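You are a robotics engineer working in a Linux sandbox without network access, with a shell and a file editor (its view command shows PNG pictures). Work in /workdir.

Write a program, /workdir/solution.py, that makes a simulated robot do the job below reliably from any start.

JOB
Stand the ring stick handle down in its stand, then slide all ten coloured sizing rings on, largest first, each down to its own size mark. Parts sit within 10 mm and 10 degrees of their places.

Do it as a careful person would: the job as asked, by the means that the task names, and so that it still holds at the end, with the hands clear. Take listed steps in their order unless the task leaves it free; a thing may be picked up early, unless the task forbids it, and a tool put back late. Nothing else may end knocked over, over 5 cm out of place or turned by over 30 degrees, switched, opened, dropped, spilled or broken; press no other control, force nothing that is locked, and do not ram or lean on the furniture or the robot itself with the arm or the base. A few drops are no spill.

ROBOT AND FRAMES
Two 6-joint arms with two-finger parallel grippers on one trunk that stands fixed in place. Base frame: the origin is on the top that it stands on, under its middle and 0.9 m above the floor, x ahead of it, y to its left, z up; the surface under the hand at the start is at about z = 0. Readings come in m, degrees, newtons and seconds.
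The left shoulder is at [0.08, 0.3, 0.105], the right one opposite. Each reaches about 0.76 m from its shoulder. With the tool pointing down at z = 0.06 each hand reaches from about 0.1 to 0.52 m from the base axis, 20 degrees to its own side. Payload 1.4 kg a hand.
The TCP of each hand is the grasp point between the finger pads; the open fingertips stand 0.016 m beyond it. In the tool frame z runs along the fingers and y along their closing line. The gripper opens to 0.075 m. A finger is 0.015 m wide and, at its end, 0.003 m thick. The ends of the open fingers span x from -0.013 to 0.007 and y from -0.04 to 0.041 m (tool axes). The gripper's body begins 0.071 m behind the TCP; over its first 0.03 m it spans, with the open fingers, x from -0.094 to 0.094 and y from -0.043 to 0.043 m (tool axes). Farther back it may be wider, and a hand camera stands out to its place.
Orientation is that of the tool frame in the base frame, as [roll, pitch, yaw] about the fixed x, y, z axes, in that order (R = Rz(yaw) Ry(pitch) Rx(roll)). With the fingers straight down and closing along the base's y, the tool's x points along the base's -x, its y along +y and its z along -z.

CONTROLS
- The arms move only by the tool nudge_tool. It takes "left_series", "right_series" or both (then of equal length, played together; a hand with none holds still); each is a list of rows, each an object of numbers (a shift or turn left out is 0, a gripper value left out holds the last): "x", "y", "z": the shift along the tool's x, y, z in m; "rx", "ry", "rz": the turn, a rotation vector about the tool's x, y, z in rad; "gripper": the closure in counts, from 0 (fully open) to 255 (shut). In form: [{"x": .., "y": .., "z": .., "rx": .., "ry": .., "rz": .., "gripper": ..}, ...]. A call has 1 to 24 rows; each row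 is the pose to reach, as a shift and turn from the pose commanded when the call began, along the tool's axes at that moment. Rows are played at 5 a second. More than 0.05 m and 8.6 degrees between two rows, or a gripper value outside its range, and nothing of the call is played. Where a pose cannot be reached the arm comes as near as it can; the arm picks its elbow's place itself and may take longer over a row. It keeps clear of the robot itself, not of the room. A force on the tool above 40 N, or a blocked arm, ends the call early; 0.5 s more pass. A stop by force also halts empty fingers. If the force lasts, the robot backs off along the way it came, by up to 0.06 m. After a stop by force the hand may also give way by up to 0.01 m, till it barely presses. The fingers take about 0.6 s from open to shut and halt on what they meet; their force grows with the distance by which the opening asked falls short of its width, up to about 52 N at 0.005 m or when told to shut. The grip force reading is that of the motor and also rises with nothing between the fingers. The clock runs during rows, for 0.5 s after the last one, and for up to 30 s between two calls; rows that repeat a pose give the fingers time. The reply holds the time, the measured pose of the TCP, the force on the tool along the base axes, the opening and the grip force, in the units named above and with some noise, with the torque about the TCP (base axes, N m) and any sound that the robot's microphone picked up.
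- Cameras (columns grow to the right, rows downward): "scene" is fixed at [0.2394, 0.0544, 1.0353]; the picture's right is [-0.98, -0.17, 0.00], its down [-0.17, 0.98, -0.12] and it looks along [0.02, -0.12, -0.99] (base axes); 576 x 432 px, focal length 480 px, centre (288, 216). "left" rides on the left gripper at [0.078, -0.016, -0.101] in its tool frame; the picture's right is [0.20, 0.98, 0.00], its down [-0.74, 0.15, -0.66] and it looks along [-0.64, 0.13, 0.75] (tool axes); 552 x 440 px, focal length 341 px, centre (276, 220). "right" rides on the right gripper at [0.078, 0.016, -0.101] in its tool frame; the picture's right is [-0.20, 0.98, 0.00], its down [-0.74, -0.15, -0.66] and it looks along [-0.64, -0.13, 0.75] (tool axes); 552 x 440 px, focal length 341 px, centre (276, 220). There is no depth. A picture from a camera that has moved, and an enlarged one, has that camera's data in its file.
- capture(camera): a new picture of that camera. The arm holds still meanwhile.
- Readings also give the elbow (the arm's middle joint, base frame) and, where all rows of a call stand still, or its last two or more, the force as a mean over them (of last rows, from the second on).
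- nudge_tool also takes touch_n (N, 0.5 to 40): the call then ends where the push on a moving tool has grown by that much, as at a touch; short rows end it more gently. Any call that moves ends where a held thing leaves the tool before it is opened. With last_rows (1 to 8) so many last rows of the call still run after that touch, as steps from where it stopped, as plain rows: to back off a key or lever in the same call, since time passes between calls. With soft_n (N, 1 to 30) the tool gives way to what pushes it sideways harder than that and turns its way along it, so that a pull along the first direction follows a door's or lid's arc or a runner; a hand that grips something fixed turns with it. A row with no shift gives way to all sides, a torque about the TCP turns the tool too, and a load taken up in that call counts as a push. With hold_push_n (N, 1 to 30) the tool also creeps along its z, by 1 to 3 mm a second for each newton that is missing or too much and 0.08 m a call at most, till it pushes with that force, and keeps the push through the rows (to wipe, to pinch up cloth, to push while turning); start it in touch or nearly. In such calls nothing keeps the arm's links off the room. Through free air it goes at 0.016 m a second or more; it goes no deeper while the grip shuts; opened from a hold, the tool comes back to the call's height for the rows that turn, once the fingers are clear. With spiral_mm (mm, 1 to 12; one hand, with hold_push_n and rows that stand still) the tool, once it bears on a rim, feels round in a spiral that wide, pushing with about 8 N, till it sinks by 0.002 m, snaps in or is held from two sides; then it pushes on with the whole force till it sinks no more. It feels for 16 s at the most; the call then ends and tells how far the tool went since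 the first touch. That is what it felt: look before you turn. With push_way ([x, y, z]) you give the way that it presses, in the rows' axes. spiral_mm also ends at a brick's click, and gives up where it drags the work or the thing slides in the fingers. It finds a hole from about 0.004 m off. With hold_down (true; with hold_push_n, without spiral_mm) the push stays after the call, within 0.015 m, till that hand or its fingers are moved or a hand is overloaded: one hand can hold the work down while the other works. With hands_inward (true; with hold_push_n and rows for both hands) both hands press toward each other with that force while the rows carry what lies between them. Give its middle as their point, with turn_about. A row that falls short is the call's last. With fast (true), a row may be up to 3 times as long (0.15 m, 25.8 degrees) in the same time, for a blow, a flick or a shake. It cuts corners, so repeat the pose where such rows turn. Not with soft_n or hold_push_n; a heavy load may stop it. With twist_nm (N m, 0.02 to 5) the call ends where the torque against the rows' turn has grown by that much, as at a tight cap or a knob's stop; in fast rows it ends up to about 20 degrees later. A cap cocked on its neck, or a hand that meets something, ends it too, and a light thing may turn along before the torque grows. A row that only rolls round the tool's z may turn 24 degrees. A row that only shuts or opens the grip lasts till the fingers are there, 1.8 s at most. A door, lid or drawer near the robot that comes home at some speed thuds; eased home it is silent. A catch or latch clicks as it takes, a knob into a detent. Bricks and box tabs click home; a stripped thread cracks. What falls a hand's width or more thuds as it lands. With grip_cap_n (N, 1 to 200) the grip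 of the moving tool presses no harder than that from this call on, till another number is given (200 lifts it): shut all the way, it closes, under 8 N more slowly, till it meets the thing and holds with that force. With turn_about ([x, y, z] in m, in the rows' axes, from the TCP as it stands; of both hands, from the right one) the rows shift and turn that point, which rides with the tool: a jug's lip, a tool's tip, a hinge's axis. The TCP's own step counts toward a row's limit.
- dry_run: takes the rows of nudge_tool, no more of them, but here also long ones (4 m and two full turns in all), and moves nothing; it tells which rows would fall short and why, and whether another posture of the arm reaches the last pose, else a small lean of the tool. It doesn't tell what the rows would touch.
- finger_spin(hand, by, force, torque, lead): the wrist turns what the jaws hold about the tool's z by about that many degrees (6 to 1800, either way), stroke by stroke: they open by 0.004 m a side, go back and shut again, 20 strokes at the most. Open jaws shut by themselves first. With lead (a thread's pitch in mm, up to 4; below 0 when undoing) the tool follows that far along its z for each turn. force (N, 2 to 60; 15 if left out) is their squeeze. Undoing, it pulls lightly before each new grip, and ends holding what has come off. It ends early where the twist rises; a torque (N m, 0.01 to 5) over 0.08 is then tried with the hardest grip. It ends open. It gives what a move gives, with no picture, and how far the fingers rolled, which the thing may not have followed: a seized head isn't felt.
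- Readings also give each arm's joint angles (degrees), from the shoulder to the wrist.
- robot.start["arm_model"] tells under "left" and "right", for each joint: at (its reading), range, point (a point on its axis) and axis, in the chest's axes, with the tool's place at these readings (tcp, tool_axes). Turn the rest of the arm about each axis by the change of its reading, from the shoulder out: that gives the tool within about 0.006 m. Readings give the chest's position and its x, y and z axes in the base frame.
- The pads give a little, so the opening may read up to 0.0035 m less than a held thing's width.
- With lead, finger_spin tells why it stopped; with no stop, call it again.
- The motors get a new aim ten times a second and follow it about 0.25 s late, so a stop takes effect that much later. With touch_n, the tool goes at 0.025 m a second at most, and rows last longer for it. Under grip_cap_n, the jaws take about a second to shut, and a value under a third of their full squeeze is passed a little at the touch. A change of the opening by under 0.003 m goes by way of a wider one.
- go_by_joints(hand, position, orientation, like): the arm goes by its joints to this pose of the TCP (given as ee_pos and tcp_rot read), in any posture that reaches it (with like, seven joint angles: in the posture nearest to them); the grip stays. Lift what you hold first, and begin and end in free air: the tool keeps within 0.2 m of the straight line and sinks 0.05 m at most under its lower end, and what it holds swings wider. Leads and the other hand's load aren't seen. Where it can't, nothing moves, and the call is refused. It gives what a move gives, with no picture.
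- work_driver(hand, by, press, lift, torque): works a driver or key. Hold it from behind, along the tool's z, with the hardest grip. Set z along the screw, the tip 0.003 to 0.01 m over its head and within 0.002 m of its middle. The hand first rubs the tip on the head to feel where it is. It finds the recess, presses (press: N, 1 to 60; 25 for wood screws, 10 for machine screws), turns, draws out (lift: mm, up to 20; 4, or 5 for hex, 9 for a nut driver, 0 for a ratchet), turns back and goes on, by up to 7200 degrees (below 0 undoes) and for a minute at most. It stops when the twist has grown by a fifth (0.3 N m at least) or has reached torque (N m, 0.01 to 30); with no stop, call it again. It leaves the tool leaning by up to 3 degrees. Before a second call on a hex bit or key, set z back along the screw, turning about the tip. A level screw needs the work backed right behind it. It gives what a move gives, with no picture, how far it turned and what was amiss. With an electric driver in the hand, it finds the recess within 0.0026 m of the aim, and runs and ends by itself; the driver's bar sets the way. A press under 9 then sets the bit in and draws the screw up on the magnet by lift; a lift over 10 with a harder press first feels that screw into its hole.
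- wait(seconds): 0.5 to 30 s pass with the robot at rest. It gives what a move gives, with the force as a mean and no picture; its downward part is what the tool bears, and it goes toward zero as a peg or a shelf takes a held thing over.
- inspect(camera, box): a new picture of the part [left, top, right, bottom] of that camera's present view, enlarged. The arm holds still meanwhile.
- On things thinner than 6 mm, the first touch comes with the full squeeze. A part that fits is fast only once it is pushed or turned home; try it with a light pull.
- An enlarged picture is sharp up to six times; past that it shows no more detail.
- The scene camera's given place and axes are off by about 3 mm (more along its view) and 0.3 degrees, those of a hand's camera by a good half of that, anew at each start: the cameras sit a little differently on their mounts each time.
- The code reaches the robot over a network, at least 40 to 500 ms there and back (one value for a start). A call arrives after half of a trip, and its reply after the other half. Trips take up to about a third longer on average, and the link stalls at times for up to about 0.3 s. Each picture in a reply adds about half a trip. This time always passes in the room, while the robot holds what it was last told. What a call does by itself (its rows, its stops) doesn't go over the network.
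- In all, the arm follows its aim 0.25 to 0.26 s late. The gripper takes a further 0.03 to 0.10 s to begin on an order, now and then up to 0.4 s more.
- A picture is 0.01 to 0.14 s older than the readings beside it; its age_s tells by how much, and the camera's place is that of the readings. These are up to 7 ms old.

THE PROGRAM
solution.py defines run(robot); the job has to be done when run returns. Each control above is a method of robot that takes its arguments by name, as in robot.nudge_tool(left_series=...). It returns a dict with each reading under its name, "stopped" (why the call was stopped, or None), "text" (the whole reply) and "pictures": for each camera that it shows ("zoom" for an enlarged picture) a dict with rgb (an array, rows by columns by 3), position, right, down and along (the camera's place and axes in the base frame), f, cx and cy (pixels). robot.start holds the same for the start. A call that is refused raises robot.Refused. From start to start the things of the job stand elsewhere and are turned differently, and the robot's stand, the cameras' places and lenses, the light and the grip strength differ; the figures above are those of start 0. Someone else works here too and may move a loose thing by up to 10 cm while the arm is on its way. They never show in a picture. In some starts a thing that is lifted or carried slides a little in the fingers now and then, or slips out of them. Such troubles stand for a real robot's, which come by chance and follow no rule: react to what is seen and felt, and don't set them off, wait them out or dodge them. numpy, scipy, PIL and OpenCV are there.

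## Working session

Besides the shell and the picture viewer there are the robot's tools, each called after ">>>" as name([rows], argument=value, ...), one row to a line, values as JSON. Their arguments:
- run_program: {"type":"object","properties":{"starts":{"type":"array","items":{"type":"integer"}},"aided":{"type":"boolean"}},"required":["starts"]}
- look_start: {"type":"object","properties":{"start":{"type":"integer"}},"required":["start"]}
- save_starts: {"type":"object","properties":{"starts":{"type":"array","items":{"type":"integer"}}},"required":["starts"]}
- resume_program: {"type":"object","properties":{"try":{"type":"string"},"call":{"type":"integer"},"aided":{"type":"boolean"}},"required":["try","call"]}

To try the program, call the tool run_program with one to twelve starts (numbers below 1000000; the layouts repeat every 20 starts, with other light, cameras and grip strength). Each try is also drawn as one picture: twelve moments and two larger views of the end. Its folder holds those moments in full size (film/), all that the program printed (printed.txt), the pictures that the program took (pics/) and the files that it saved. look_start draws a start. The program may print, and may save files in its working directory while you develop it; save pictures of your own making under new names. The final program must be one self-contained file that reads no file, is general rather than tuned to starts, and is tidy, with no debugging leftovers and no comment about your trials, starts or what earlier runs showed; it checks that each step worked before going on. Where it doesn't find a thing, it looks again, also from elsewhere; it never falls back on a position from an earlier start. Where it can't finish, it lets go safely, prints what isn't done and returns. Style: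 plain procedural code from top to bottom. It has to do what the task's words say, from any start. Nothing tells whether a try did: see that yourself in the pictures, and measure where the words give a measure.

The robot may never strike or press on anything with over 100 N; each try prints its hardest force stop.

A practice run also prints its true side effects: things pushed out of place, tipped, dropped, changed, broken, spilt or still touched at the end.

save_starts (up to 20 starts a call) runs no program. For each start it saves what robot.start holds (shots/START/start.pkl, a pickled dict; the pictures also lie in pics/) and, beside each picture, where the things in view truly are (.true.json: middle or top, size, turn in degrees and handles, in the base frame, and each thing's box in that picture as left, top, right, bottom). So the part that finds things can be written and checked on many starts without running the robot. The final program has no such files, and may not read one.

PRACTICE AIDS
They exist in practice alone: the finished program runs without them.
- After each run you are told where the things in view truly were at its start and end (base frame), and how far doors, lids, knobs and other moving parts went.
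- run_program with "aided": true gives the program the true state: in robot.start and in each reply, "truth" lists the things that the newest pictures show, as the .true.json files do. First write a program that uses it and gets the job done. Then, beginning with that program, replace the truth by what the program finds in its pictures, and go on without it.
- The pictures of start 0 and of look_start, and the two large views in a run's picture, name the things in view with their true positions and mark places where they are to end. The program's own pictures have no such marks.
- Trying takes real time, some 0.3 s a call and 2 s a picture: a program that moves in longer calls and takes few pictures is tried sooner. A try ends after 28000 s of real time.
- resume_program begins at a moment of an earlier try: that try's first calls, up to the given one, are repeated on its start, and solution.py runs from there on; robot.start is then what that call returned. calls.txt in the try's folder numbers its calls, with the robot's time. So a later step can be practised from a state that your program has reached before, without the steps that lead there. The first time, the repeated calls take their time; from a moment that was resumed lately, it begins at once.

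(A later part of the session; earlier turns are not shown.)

>>> run_program(starts=[232,233,234,235,236,237,238,239,240,241])

```text
start 232: the program ran to its end; ended at 1197 s after 657 calls; force stops 0; side effects: none; picture: runs/053_start232/film.png
truly, at the start (base frame, m): ring stick stand middle [0.346, -0.037, 0.03], turned -4.0 degrees; ring stick middle [0.487, -0.136, 0.01], turned 90.0 degrees; black sizing ring middle [0.248, -0.083, 0.01], turned 38.0 degrees; blue sizing ring middle [0.341, 0.2, 0.004], turned -40.0 degrees; purple sizing ring middle [0.348, 0.128, 0.004], turned 77.0 degrees; green sizing ring middle [0.352, -0.224, 0.004], turned -141.0 degrees; teal sizing ring middle [0.354, 0.083, 0.004], turned -78.0 degrees; white sizing ring middle [0.415, -0.423, 0.004], turned 114.0 degrees; orange sizing ring middle [0.439, -0.305, 0.004], turned -30.0 degrees; yellow sizing ring middle [0.313, -0.142, 0.004], turned -150.0 degrees; red sizing ring middle [0.226, -0.234, 0.01], turned -20.0 degrees; pink sizing ring middle [0.388, -0.335, 0.004], turned 53.0 degrees; brass wire spool middle [0.502, 0.27, 0.011], turned -90.0 degrees; wrapped bead ring middle [0.455, 0.387, 0.004], turned -90.0 degrees; steel bench block middle [0.33, 0.4, 0.01], turned -82.0 degrees; brass wire middle [0.575, -0.28, 0.001]
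truly, at the end (base frame, m): ring stick stand middle [0.346, -0.037, 0.03], turned -4.0 degrees; ring stick middle [0.346, -0.037, 0.157], turned 8.0 degrees; black sizing ring middle [0.346, -0.037, 0.179], turned 30.0 degrees; blue sizing ring middle [0.346, -0.037, 0.125], turned -60.0 degrees; purple sizing ring middle [0.346, -0.037, 0.22], turned 60.0 degrees; green sizing ring middle [0.346, -0.037, 0.152], turned -120.0 degrees; teal sizing ring middle [0.346, -0.037, 0.249], turned -69.0 degrees; white sizing ring middle [0.346, -0.037, 0.207], turned -180.0 degrees; orange sizing ring middle [0.346, -0.037, 0.138], turned 15.0 degrees; yellow sizing ring middle [0.346, -0.037, 0.235], turned -135.0 degrees; red sizing ring middle [0.346, -0.037, 0.193], turned 0.0 degrees; pink sizing ring middle [0.346, -0.037, 0.165], turned 105.0 degrees; ring size board middle [0.211, -0.273, 0.003], turned -81.0 degrees; steel bench block middle [0.33, 0.4, 0.01], turned -82.0 degrees; bench brush middle [0.341, -0.712, 0.008], turned 5.0 degrees
truly, parts that move: chain-nose pliers handle turns from 34 (shut) to 0 (open) degrees: 34 at the start, 34 to 34 on the way, 34 at the end; green ring box lid turns from 0 (shut) to 95 (open) degrees: -0 at the start, -0 to -0 on the way, -0 at the end; wire nippers handle turns from 20 (shut) to 0 (open) degrees: 20 at the start, 20 to 20 on the way, 20 at the end

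start 233: the program ran to its end; ended at 1376 s after 652 calls; force stops 0; side effects: none; picture: runs/053_start233/film.png
truly, at the start (base frame, m): ring stick stand middle [0.338, 0.146, 0.03], turned -143.0 degrees; ring stick middle [0.437, 0.014, 0.01], turned 90.0 degrees; blue sizing ring middle [0.322, 0.4, 0.004], turned 52.0 degrees; green sizing ring middle [0.368, 0.258, 0.004], turned 84.0 degrees; orange sizing ring middle [0.315, -0.046, 0.004], turned 142.0 degrees; pink sizing ring middle [0.203, 0.063, 0.004], turned 162.0 degrees; wire nippers handle middle [0.505, 0.326, 0.007], turned to 20.0 degrees (shut 20.0, open 0.0); stone bead middle [0.457, 0.178, 0.003], turned -94.0 degrees; wire nippers middle [0.525, 0.295, 0.007], turned -142.0 degrees; brass wire spool middle [0.452, 0.42, 0.011], turned -90.0 degrees; chain-nose pliers handle middle [0.534, -0.301, 0.005], turned to 34.0 degrees (shut 34.0, open 0.0); chain-nose pliers middle [0.535, -0.342, 0.005], turned -170.0 degrees; brass wire middle [0.525, -0.13, 0.001]; ring size board middle [0.176, 0.215, 0.003], turned -90.0 degrees; wrapped bead ring middle [0.405, 0.537, 0.004], turned -90.0 degrees; bench brush middle [0.291, -0.562, 0.008], turned 5.0 degrees
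truly, at the end (base frame, m): ring stick stand middle [0.338, 0.146, 0.03], turned -143.0 degrees; ring stick middle [0.338, 0.146, 0.157], turned 176.0 degrees; black sizing ring middle [0.338, 0.146, 0.18], turned 109.0 degrees; blue sizing ring middle [0.338, 0.146, 0.124], turned 4.0 degrees; purple sizing ring middle [0.338, 0.146, 0.219], turned 49.0 degrees; green sizing ring middle [0.338, 0.146, 0.151], turned 64.0 degrees; teal sizing ring middle [0.338, 0.146, 0.249], turned -93.0 degrees; white sizing ring middle [0.338, 0.146, 0.207], turned 79.0 degrees; orange sizing ring middle [0.338, 0.146, 0.138], turned 169.0 degrees; yellow sizing ring middle [0.338, 0.146, 0.233], turned -12.0 degrees; red sizing ring middle [0.338, 0.146, 0.193], turned -71.0 degrees; pink sizing ring middle [0.338, 0.146, 0.166], turned -161.0 degrees; steel bench block middle [0.28, 0.55, 0.01], turned -82.0 degrees; bench brush middle [0.291, -0.562, 0.008], turned 5.0 degrees; polishing cloth middle [0.294, -0.706, 0.009], its own corners [[0.23, -0.656, 0.005], [0.227, -0.738, 0.001], [0.375, -0.771, 0.001], [0.338, -0.621, 0.001]], 67% lying open; rawhide mallet middle [0.213, 0.741, 0.019], turned 86.0 degrees
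truly, parts that move: wire nippers handle turns from 20 (shut) to 0 (open) degrees: 20 at the start, 20 to 20 on the way, 20 at the end; chain-nose pliers handle turns from 34 (shut) to 0 (open) degrees: 34 at the start, 34 to 34 on the way, 34 at the end; green ring box lid turns from 0 (shut) to 95 (open) degrees: -0 at the start, -0 to -0 on the way, -0 at the end

start 234: the program ran to its end; ended at 1186 s after 644 calls; force stops 0; side effects: none; picture: runs/053_start234/film.png
truly, at the start (base frame, m): ring stick stand middle [0.474, 0.045, 0.03], turned -95.0 degrees; ring stick middle [0.487, -0.036, 0.01], turned 90.0 degrees; black sizing ring middle [0.234, -0.015, 0.004], turned 137.0 degrees; blue sizing ring middle [0.445, 0.187, 0.004], turned 50.0 degrees; purple sizing ring middle [0.36, 0.166, 0.004], turned 97.0 degrees; green sizing ring middle [0.266, -0.114, 0.009], turned 136.0 degrees; teal sizing ring middle [0.346, 0.038, 0.004], turned 59.0 degrees; white sizing ring middle [0.297, 0.013, 0.004], turned -62.0 degrees; orange sizing ring middle [0.444, -0.11, 0.004], turned 170.0 degrees; yellow sizing ring middle [0.398, -0.174, 0.004], turned 147.0 degrees; red sizing ring middle [0.351, -0.088, 0.004], turned 114.0 degrees; pink sizing ring middle [0.232, -0.254, 0.01], turned -32.0 degrees; brass wire spool middle [0.502, 0.37, 0.011], turned -90.0 degrees; wire nippers handle middle [0.555, 0.276, 0.007], turned to 20.0 degrees (shut 20.0, open 0.0); ring size board middle [0.24, -0.216, 0.003], turned -81.0 degrees; wire nippers middle [0.575, 0.245, 0.007], turned -142.0 degrees
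truly, at the end (base frame, m): ring stick stand middle [0.474, 0.045, 0.03], turned -95.0 degrees; ring stick middle [0.474, 0.045, 0.157], turned 168.0 degrees; black sizing ring middle [0.474, 0.045, 0.178], turned 160.0 degrees; blue sizing ring middle [0.474, 0.045, 0.124], turned 40.0 degrees; purple sizing ring middle [0.474, 0.045, 0.22], turned 85.0 degrees; green sizing ring middle [0.474, 0.045, 0.152], turned 100.0 degrees; teal sizing ring middle [0.474, 0.045, 0.247], turned 71.0 degrees; white sizing ring middle [0.474, 0.045, 0.207], turned -50.0 degrees; orange sizing ring middle [0.474, 0.045, 0.137], turned -170.0 degrees; yellow sizing ring middle [0.474, 0.045, 0.234], turned 175.0 degrees; red sizing ring middle [0.474, 0.045, 0.192], turned 130.0 degrees; pink sizing ring middle [0.474, 0.045, 0.165], turned 10.0 degrees; bench brush middle [0.341, -0.612, 0.008], turned 5.0 degrees; ring size board middle [0.24, -0.216, 0.003], turned -81.0 degrees; polishing cloth middle [0.344, -0.756, 0.009], its own corners [[0.28, -0.706, 0.005], [0.277, -0.788, 0.001], [0.425, -0.821, 0.001], [0.388, -0.671, 0.001]], 67% lying open
truly, parts that move: wire nippers handle turns from 20 (shut) to 0 (open) degrees: 20 at the start, 20 to 20 on the way, 20 at the end; chain-nose pliers handle turns from 34 (shut) to 0 (open) degrees: 34 at the start, 34 to 34 on the way, 34 at the end; green ring box lid turns from 0 (shut) to 95 (open) degrees: -0 at the start, -0 to -0 on the way, -0 at the end

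start 235: the program ran to its end; ended at 1119 s after 627 calls; force stops 0; side effects: none; picture: runs/053_start235/film.png
truly, at the start (base frame, m): ring stick stand middle [0.369, 0.139, 0.03], turned -108.0 degrees; ring stick middle [0.437, 0.014, 0.01], turned 90.0 degrees; black sizing ring middle [0.251, 0.241, 0.004], turned 115.0 degrees; blue sizing ring middle [0.245, 0.117, 0.004], turned 63.0 degrees; purple sizing ring middle [0.31, -0.041, 0.004], turned 71.0 degrees; green sizing ring middle [0.41, -0.121, 0.004], turned -176.0 degrees; teal sizing ring middle [0.347, -0.142, 0.004], turned 113.0 degrees; white sizing ring middle [0.315, 0.318, 0.004], turned -167.0 degrees; orange sizing ring middle [0.362, 0.257, 0.004], turned 62.0 degrees; yellow sizing ring middle [0.151, 0.049, 0.004], turned -133.0 degrees; red sizing ring middle [0.249, 0.062, 0.004], turned 14.0 degrees; pink sizing ring middle [0.31, -0.202, 0.004], turned 88.0 degrees; wire nippers handle middle [0.505, 0.326, 0.007], turned to 20.0 degrees (shut 20.0, open 0.0); stone bead middle [0.457, 0.178, 0.003], turned -94.0 degrees; wire nippers middle [0.525, 0.295, 0.007], turned -142.0 degrees; brass wire spool middle [0.452, 0.42, 0.011], turned -90.0 degrees
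truly, at the end (base frame, m): ring stick stand middle [0.369, 0.139, 0.03], turned -108.0 degrees; ring stick middle [0.369, 0.139, 0.157], turned -67.0 degrees; black sizing ring middle [0.369, 0.139, 0.179], turned 75.0 degrees; blue sizing ring middle [0.369, 0.139, 0.124], turned 75.0 degrees; purple sizing ring middle [0.369, 0.138, 0.221], turned 105.0 degrees; green sizing ring middle [0.369, 0.139, 0.152], turned -165.0 degrees; teal sizing ring middle [0.369, 0.138, 0.248], turned 135.0 degrees; white sizing ring middle [0.369, 0.139, 0.207], turned 165.0 degrees; orange sizing ring middle [0.369, 0.138, 0.138], turned 45.0 degrees; yellow sizing ring middle [0.369, 0.139, 0.234], turned -105.0 degrees; red sizing ring middle [0.369, 0.138, 0.193], turned 45.0 degrees; pink sizing ring middle [0.369, 0.138, 0.165], turned 135.0 degrees; polishing cloth middle [0.294, -0.706, 0.009], its own corners [[0.23, -0.656, 0.005], [0.227, -0.738, 0.001], [0.375, -0.771, 0.001], [0.338, -0.621, 0.001]], 67% lying open; ring size board middle [0.176, 0.215, 0.003], turned -90.0 degrees
truly, parts that move: wire nippers handle turns from 20 (shut) to 0 (open) degrees: 20 at the start, 20 to 20 on the way, 20 at the end; chain-nose pliers handle turns from 34 (shut) to 0 (open) degrees: 34 at the start, 34 to 34 on the way, 34 at the end; green ring box lid turns from 0 (shut) to 95 (open) degrees: -0 at the start, -0 to -0 on the way, -0 at the end

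start 236: the program ran to its end; ended at 1173 s after 635 calls; force stops 0; side effects: none; picture: runs/053_start236/film.png
truly, at the start (base frame, m): ring stick stand middle [0.442, 0.045, 0.03], turned -97.0 degrees; ring stick middle [0.487, -0.036, 0.01], turned 90.0 degrees; black sizing ring middle [0.361, 0.184, 0.004], turned -34.0 degrees; blue sizing ring middle [0.303, -0.051, 0.004], turned 11.0 degrees; purple sizing ring middle [0.53, 0.084, 0.004], turned -36.0 degrees; green sizing ring middle [0.327, 0.261, 0.004], turned 111.0 degrees; teal sizing ring middle [0.232, -0.221, 0.01], turned 121.0 degrees; orange sizing ring middle [0.298, -0.11, 0.004], turned 120.0 degrees; yellow sizing ring middle [0.423, -0.232, 0.004], turned 43.0 degrees; red sizing ring middle [0.351, -0.232, 0.004], turned -20.0 degrees; pink sizing ring middle [0.37, -0.16, 0.004], turned 21.0 degrees; brass wire spool middle [0.502, 0.37, 0.011], turned -90.0 degrees; wire nippers handle middle [0.555, 0.276, 0.007], turned to 20.0 degrees (shut 20.0, open 0.0); wire nippers middle [0.575, 0.245, 0.007], turned -142.0 degrees; wrapped bead ring middle [0.455, 0.487, 0.004], turned -90.0 degrees; stone bead middle [0.507, 0.128, 0.003], turned -94.0 degrees
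truly, at the end (base frame, m): ring stick stand middle [0.442, 0.045, 0.03], turned -97.0 degrees; ring stick middle [0.442, 0.045, 0.157], turned -72.0 degrees; black sizing ring middle [0.442, 0.045, 0.179], turned -49.0 degrees; blue sizing ring middle [0.442, 0.045, 0.124], turned 41.0 degrees; purple sizing ring middle [0.442, 0.045, 0.22], turned -4.0 degrees; green sizing ring middle [0.442, 0.045, 0.151], turned 86.0 degrees; teal sizing ring middle [0.442, 0.045, 0.248], turned 161.0 degrees; white sizing ring middle [0.442, 0.045, 0.209], turned -140.0 degrees; orange sizing ring middle [0.442, 0.045, 0.138], turned 146.0 degrees; yellow sizing ring middle [0.442, 0.045, 0.235], turned 71.0 degrees; red sizing ring middle [0.442, 0.046, 0.193], turned 11.0 degrees; pink sizing ring middle [0.442, 0.045, 0.164], turned 41.0 degrees; steel bench block middle [0.33, 0.5, 0.01], turned -82.0 degrees; rawhide mallet middle [0.263, 0.691, 0.019], turned 86.0 degrees; ring size board middle [0.205, -0.193, 0.003], turned -96.0 degrees; ring box middle [0.42, 0.64, 0.012], turned -90.0 degrees
truly, parts that move: wire nippers handle turns from 20 (shut) to 0 (open) degrees: 20 at the start, 20 to 20 on the way, 20 at the end; chain-nose pliers handle turns from 34 (shut) to 0 (open) degrees: 34 at the start, 34 to 34 on the way, 34 at the end; green ring box lid turns from 0 (shut) to 95 (open) degrees: -0 at the start, -0 to -0 on the way, -0 at the end

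start 237: the program ran to its end; ended at 1201 s after 658 calls; force stops 0; side effects: none; picture: runs/053_start237/film.png
truly, at the start (base frame, m): ring stick stand middle [0.423, 0.156, 0.03], turned 67.0 degrees; ring stick middle [0.487, -0.086, 0.01], turned 90.0 degrees; black sizing ring middle [0.304, 0.217, 0.004], turned 159.0 degrees; blue sizing ring middle [0.309, -0.03, 0.004], turned -113.0 degrees; purple sizing ring middle [0.241, -0.156, 0.01], turned -93.0 degrees; green sizing ring middle [0.333, 0.14, 0.004], turned -111.0 degrees; teal sizing ring middle [0.379, 0.057, 0.004], turned 31.0 degrees; white sizing ring middle [0.201, -0.107, 0.01], turned 28.0 degrees; orange sizing ring middle [0.471, -0.201, 0.004], turned -97.0 degrees; yellow sizing ring middle [0.407, -0.144, 0.004], turned -52.0 degrees; red sizing ring middle [0.222, -0.303, 0.01], turned -142.0 degrees; pink sizing ring middle [0.309, -0.266, 0.004], turned -165.0 degrees; brass wire spool middle [0.502, 0.32, 0.011], turned -90.0 degrees; wrapped bead ring middle [0.455, 0.437, 0.004], turned -90.0 degrees; steel bench block middle [0.33, 0.45, 0.01], turned -82.0 degrees; wire nippers handle middle [0.555, 0.226, 0.007], turned to 20.0 degrees (shut 20.0, open 0.0)
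truly, at the end (base frame, m): ring stick stand middle [0.423, 0.156, 0.03], turned 67.0 degrees; ring stick middle [0.423, 0.156, 0.157], turned -179.0 degrees; black sizing ring middle [0.423, 0.156, 0.179], turned 158.0 degrees; blue sizing ring middle [0.423, 0.156, 0.125], turned -67.0 degrees; purple sizing ring middle [0.423, 0.156, 0.223], turned -42.0 degrees; green sizing ring middle [0.423, 0.156, 0.152], turned -97.0 degrees; teal sizing ring middle [0.423, 0.156, 0.248], turned 54.0 degrees; white sizing ring middle [0.423, 0.156, 0.206], turned 83.0 degrees; orange sizing ring middle [0.423, 0.156, 0.138], turned -67.0 degrees; yellow sizing ring middle [0.423, 0.156, 0.234], turned -22.0 degrees; red sizing ring middle [0.423, 0.156, 0.193], turned -97.0 degrees; pink sizing ring middle [0.423, 0.156, 0.166], turned -127.0 degrees; steel bench block middle [0.33, 0.45, 0.01], turned -82.0 degrees; ring size board middle [0.228, -0.215, 0.003], turned -91.0 degrees
truly, parts that move: wire nippers handle turns from 20 (shut) to 0 (open) degrees: 20 at the start, 20 to 20 on the way, 20 at the end; chain-nose pliers handle turns from 34 (shut) to 0 (open) degrees: 34 at the start, 34 to 34 on the way, 34 at the end; green ring box lid turns from 0 (shut) to 95 (open) degrees: -0 at the start, -0 to -0 on the way, -0 at the end

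start 238: the program ran to its end; ended at 1209 s after 641 calls; force stops 0; side effects: none; picture: runs/053_start238/film.png
truly, at the start (base frame, m): ring stick stand middle [0.284, -0.091, 0.03], turned -154.0 degrees; ring stick middle [0.437, 0.014, 0.01], turned 90.0 degrees; black sizing ring middle [0.261, 0.333, 0.004], turned 177.0 degrees; blue sizing ring middle [0.37, 0.312, 0.004], turned -54.0 degrees; purple sizing ring middle [0.522, 0.143, 0.004], turned -146.0 degrees; green sizing ring middle [0.321, 0.243, 0.004], turned -94.0 degrees; teal sizing ring middle [0.257, 0.122, 0.004], turned -26.0 degrees; white sizing ring middle [0.453, -0.106, 0.004], turned 113.0 degrees; orange sizing ring middle [0.425, -0.189, 0.004], turned -99.0 degrees; red sizing ring middle [0.232, -0.283, 0.004], turned 44.0 degrees; pink sizing ring middle [0.291, -0.205, 0.004], turned 50.0 degrees; wire nippers handle middle [0.505, 0.326, 0.007], turned to 20.0 degrees (shut 20.0, open 0.0); stone bead middle [0.457, 0.178, 0.003], turned -94.0 degrees; brass wire spool middle [0.452, 0.42, 0.011], turned -90.0 degrees; wire nippers middle [0.525, 0.295, 0.007], turned -142.0 degrees; chain-nose pliers handle middle [0.534, -0.301, 0.005], turned to 34.0 degrees (shut 34.0, open 0.0)
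truly, at the end (base frame, m): ring stick stand middle [0.284, -0.091, 0.03], turned -154.0 degrees; ring stick middle [0.284, -0.091, 0.157], turned -108.0 degrees; black sizing ring middle [0.284, -0.091, 0.18], turned 140.0 degrees; blue sizing ring middle [0.284, -0.091, 0.124], turned -115.0 degrees; purple sizing ring middle [0.284, -0.091, 0.22], turned 170.0 degrees; green sizing ring middle [0.284, -0.091, 0.153], turned -130.0 degrees; teal sizing ring middle [0.284, -0.091, 0.25], turned -47.0 degrees; white sizing ring middle [0.284, -0.091, 0.208], turned 110.0 degrees; orange sizing ring middle [0.284, -0.091, 0.14], turned -70.0 degrees; yellow sizing ring middle [0.284, -0.091, 0.234], turned -175.0 degrees; red sizing ring middle [0.284, -0.091, 0.194], turned 50.0 degrees; pink sizing ring middle [0.284, -0.091, 0.165], turned 65.0 degrees; steel bench block middle [0.28, 0.55, 0.01], turned -82.0 degrees; polishing cloth middle [0.294, -0.706, 0.009], its own corners [[0.23, -0.656, 0.005], [0.227, -0.738, 0.001], [0.375, -0.771, 0.001], [0.338, -0.621, 0.001]], 67% lying open; rawhide mallet middle [0.213, 0.741, 0.019], turned 86.0 degrees; wrapped bead ring middle [0.405, 0.537, 0.004], turned -90.0 degrees
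truly, parts that move: wire nippers handle turns from 20 (shut) to 0 (open) degrees: 20 at the start, 20 to 20 on the way, 20 at the end; chain-nose pliers handle turns from 34 (shut) to 0 (open) degrees: 34 at the start, 34 to 34 on the way, 34 at the end; green ring box lid turns from 0 (shut) to 95 (open) degrees: -0 at the start, -0 to -0 on the way, -0 at the end

start 239: the program ran to its end; ended at 1364 s after 725 calls; force stops 0; side effects: none; picture: runs/053_start239/film.png
truly, at the start (base frame, m): ring stick stand middle [0.354, 0.128, 0.03], turned 57.0 degrees; ring stick middle [0.437, -0.086, 0.01], turned 90.0 degrees; black sizing ring middle [0.272, 0.267, 0.004], turned 27.0 degrees; blue sizing ring middle [0.155, 0.204, 0.01], turned 68.0 degrees; purple sizing ring middle [0.264, 0.095, 0.004], turned 73.0 degrees; green sizing ring middle [0.345, 0.292, 0.004], turned 174.0 degrees; teal sizing ring middle [0.28, -0.219, 0.004], turned -76.0 degrees; white sizing ring middle [0.352, -0.008, 0.004], turned 12.0 degrees; orange sizing ring middle [0.263, -0.312, 0.004], turned -13.0 degrees; yellow sizing ring middle [0.363, -0.234, 0.004], turned -12.0 degrees; red sizing ring middle [0.303, -0.171, 0.004], turned -139.0 degrees; pink sizing ring middle [0.421, -0.245, 0.004], turned 7.0 degrees; brass wire spool middle [0.452, 0.32, 0.011], turned -90.0 degrees; wire nippers handle middle [0.505, 0.226, 0.007], turned to 20.0 degrees (shut 20.0, open 0.0); wrapped bead ring middle [0.405, 0.437, 0.004], turned -90.0 degrees; wire tail middle [0.431, 0.428, 0.0], turned -90.0 degrees
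truly, at the end (base frame, m): ring stick stand middle [0.354, 0.128, 0.03], turned 57.0 degrees; ring stick middle [0.355, 0.127, 0.157], turned 178.0 degrees; black sizing ring middle [0.355, 0.127, 0.179], turned -10.0 degrees; blue sizing ring middle [0.355, 0.127, 0.124], turned 35.0 degrees; purple sizing ring middle [0.355, 0.128, 0.22], turned 81.0 degrees; green sizing ring middle [0.355, 0.128, 0.152], turned 140.0 degrees; teal sizing ring middle [0.355, 0.127, 0.248], turned -40.0 degrees; white sizing ring middle [0.355, 0.127, 0.206], turned 20.0 degrees; orange sizing ring middle [0.355, 0.127, 0.139], turned 20.0 degrees; yellow sizing ring middle [0.355, 0.127, 0.235], turned 21.0 degrees; red sizing ring middle [0.355, 0.127, 0.193], turned -99.0 degrees; pink sizing ring middle [0.355, 0.127, 0.166], turned 35.0 degrees; rawhide mallet middle [0.213, 0.641, 0.019], turned 86.0 degrees; steel bench block middle [0.28, 0.45, 0.01], turned -82.0 degrees; bench brush middle [0.291, -0.662, 0.008], turned 5.0 degrees; green ring box lid middle [0.37, 0.59, 0.032], turned to -0.0 degrees (shut 0.0, open 95.0)
truly, parts that move: wire nippers handle turns from 20 (shut) to 0 (open) degrees: 20 at the start, 20 to 20 on the way, 20 at the end; chain-nose pliers handle turns from 34 (shut) to 0 (open) degrees: 34 at the start, 34 to 34 on the way, 34 at the end; green ring box lid turns from 0 (shut) to 95 (open) degrees: -0 at the start, -0 to -0 on the way, -0 at the end

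start 240: the program ran to its end; ended at 1353 s after 662 calls; force stops 0; side effects: none; picture: runs/053_start240/film.png
truly, at the start (base frame, m): ring stick stand middle [0.35, 0.085, 0.03], turned -100.0 degrees; ring stick middle [0.487, -0.036, 0.01], turned 90.0 degrees; black sizing ring middle [0.453, 0.231, 0.004], turned 115.0 degrees; blue sizing ring middle [0.45, 0.179, 0.004], turned 158.0 degrees; purple sizing ring middle [0.459, 0.124, 0.004], turned 56.0 degrees; green sizing ring middle [0.21, 0.166, 0.01], turned 33.0 degrees; teal sizing ring middle [0.326, -0.147, 0.004], turned 75.0 degrees; white sizing ring middle [0.311, -0.078, 0.004], turned 143.0 degrees; orange sizing ring middle [0.489, -0.103, 0.004], turned 159.0 degrees; yellow sizing ring middle [0.325, -0.321, 0.004], turned 13.0 degrees; red sizing ring middle [0.301, -0.006, 0.004], turned -164.0 degrees; pink sizing ring middle [0.244, -0.202, 0.01], turned -164.0 degrees; brass wire spool middle [0.502, 0.37, 0.011], turned -90.0 degrees; wire nippers handle middle [0.555, 0.276, 0.007], turned to 20.0 degrees (shut 20.0, open 0.0); wire nippers middle [0.575, 0.245, 0.007], turned -142.0 degrees; wrapped bead ring middle [0.455, 0.487, 0.004], turned -90.0 degrees
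truly, at the end (base frame, m): ring stick stand middle [0.35, 0.085, 0.03], turned -100.0 degrees; ring stick middle [0.35, 0.085, 0.157], turned 164.0 degrees; black sizing ring middle [0.35, 0.085, 0.181], turned 95.0 degrees; blue sizing ring middle [0.35, 0.085, 0.125], turned 126.0 degrees; purple sizing ring middle [0.35, 0.085, 0.219], turned 51.0 degrees; green sizing ring middle [0.35, 0.085, 0.15], turned 6.0 degrees; teal sizing ring middle [0.35, 0.085, 0.248], turned 96.0 degrees; white sizing ring middle [0.35, 0.085, 0.207], turned 156.0 degrees; orange sizing ring middle [0.35, 0.085, 0.138], turned 126.0 degrees; yellow sizing ring middle [0.35, 0.085, 0.234], turned 66.0 degrees; red sizing ring middle [0.35, 0.085, 0.193], turned -144.0 degrees; pink sizing ring middle [0.35, 0.085, 0.165], turned -129.0 degrees; steel bench block middle [0.33, 0.5, 0.01], turned -82.0 degrees; bench brush middle [0.341, -0.612, 0.008], turned 5.0 degrees; polishing cloth middle [0.344, -0.756, 0.009], its own corners [[0.28, -0.706, 0.005], [0.277, -0.788, 0.001], [0.425, -0.821, 0.001], [0.388, -0.671, 0.001]], 67% lying open
truly, parts that move: wire nippers handle turns from 20 (shut) to 0 (open) degrees: 20 at the start, 20 to 20 on the way, 20 at the end; chain-nose pliers handle turns from 34 (shut) to 0 (open) degrees: 34 at the start, 34 to 34 on the way, 34 at the end; green ring box lid turns from 0 (shut) to 95 (open) degrees: -0 at the start, -0 to -0 on the way, -0 at the end

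start 241: the program ran to its end; ended at 1055 s after 635 calls; force stops 0; side effects: none; picture: runs/053_start241/film.png
truly, at the start (base frame, m): ring stick stand middle [0.337, 0.033, 0.03], turned -141.0 degrees; ring stick middle [0.487, -0.136, 0.01], turned 90.0 degrees; black sizing ring middle [0.311, 0.224, 0.004], turned -36.0 degrees; blue sizing ring middle [0.367, 0.146, 0.004], turned -41.0 degrees; purple sizing ring middle [0.526, -0.02, 0.004], turned 155.0 degrees; green sizing ring middle [0.387, -0.083, 0.004], turned 68.0 degrees; teal sizing ring middle [0.297, -0.177, 0.004], turned 148.0 degrees; white sizing ring middle [0.232, -0.283, 0.01], turned -8.0 degrees; orange sizing ring middle [0.379, -0.187, 0.004], turned 128.0 degrees; yellow sizing ring middle [0.228, -0.02, 0.01], turned -62.0 degrees; red sizing ring middle [0.395, -0.335, 0.004], turned 21.0 degrees; pink sizing ring middle [0.292, -0.096, 0.004], turned 70.0 degrees; brass wire spool middle [0.502, 0.27, 0.011], turned -90.0 degrees; wrapped bead ring middle [0.455, 0.387, 0.004], turned -90.0 degrees; steel bench block middle [0.33, 0.4, 0.01], turned -82.0 degrees; brass wire middle [0.575, -0.28, 0.001]
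truly, at the end (base frame, m): ring stick stand middle [0.337, 0.033, 0.03], turned -141.0 degrees; ring stick middle [0.337, 0.033, 0.157], turned -106.0 degrees; black sizing ring middle [0.337, 0.033, 0.179], turned -54.0 degrees; blue sizing ring middle [0.337, 0.033, 0.124], turned -54.0 degrees; purple sizing ring middle [0.337, 0.033, 0.22], turned 171.0 degrees; green sizing ring middle [0.337, 0.033, 0.153], turned 81.0 degrees; teal sizing ring middle [0.337, 0.033, 0.248], turned 171.0 degrees; white sizing ring middle [0.337, 0.033, 0.207], turned 21.0 degrees; orange sizing ring middle [0.337, 0.033, 0.139], turned 141.0 degrees; yellow sizing ring middle [0.337, 0.033, 0.234], turned -39.0 degrees; red sizing ring middle [0.337, 0.033, 0.193], turned 66.0 degrees; pink sizing ring middle [0.337, 0.033, 0.166], turned 96.0 degrees; steel bench block middle [0.33, 0.4, 0.01], turned -82.0 degrees; ring size board middle [0.21, -0.23, 0.003], turned -85.0 degrees; green ring box lid middle [0.42, 0.54, 0.032], turned to -0.0 degrees (shut 0.0, open 95.0); ring box middle [0.42, 0.54, 0.012], turned -90.0 degrees
truly, parts that move: chain-nose pliers handle turns from 34 (shut) to 0 (open) degrees: 34 at the start, 34 to 34 on the way, 34 at the end; green ring box lid turns from 0 (shut) to 95 (open) degrees: -0 at the start, -0 to -0 on the way, -0 at the end; wire nippers handle turns from 20 (shut) to 0 (open) degrees: 20 at the start, 20 to 20 on the way, 20 at the end
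```

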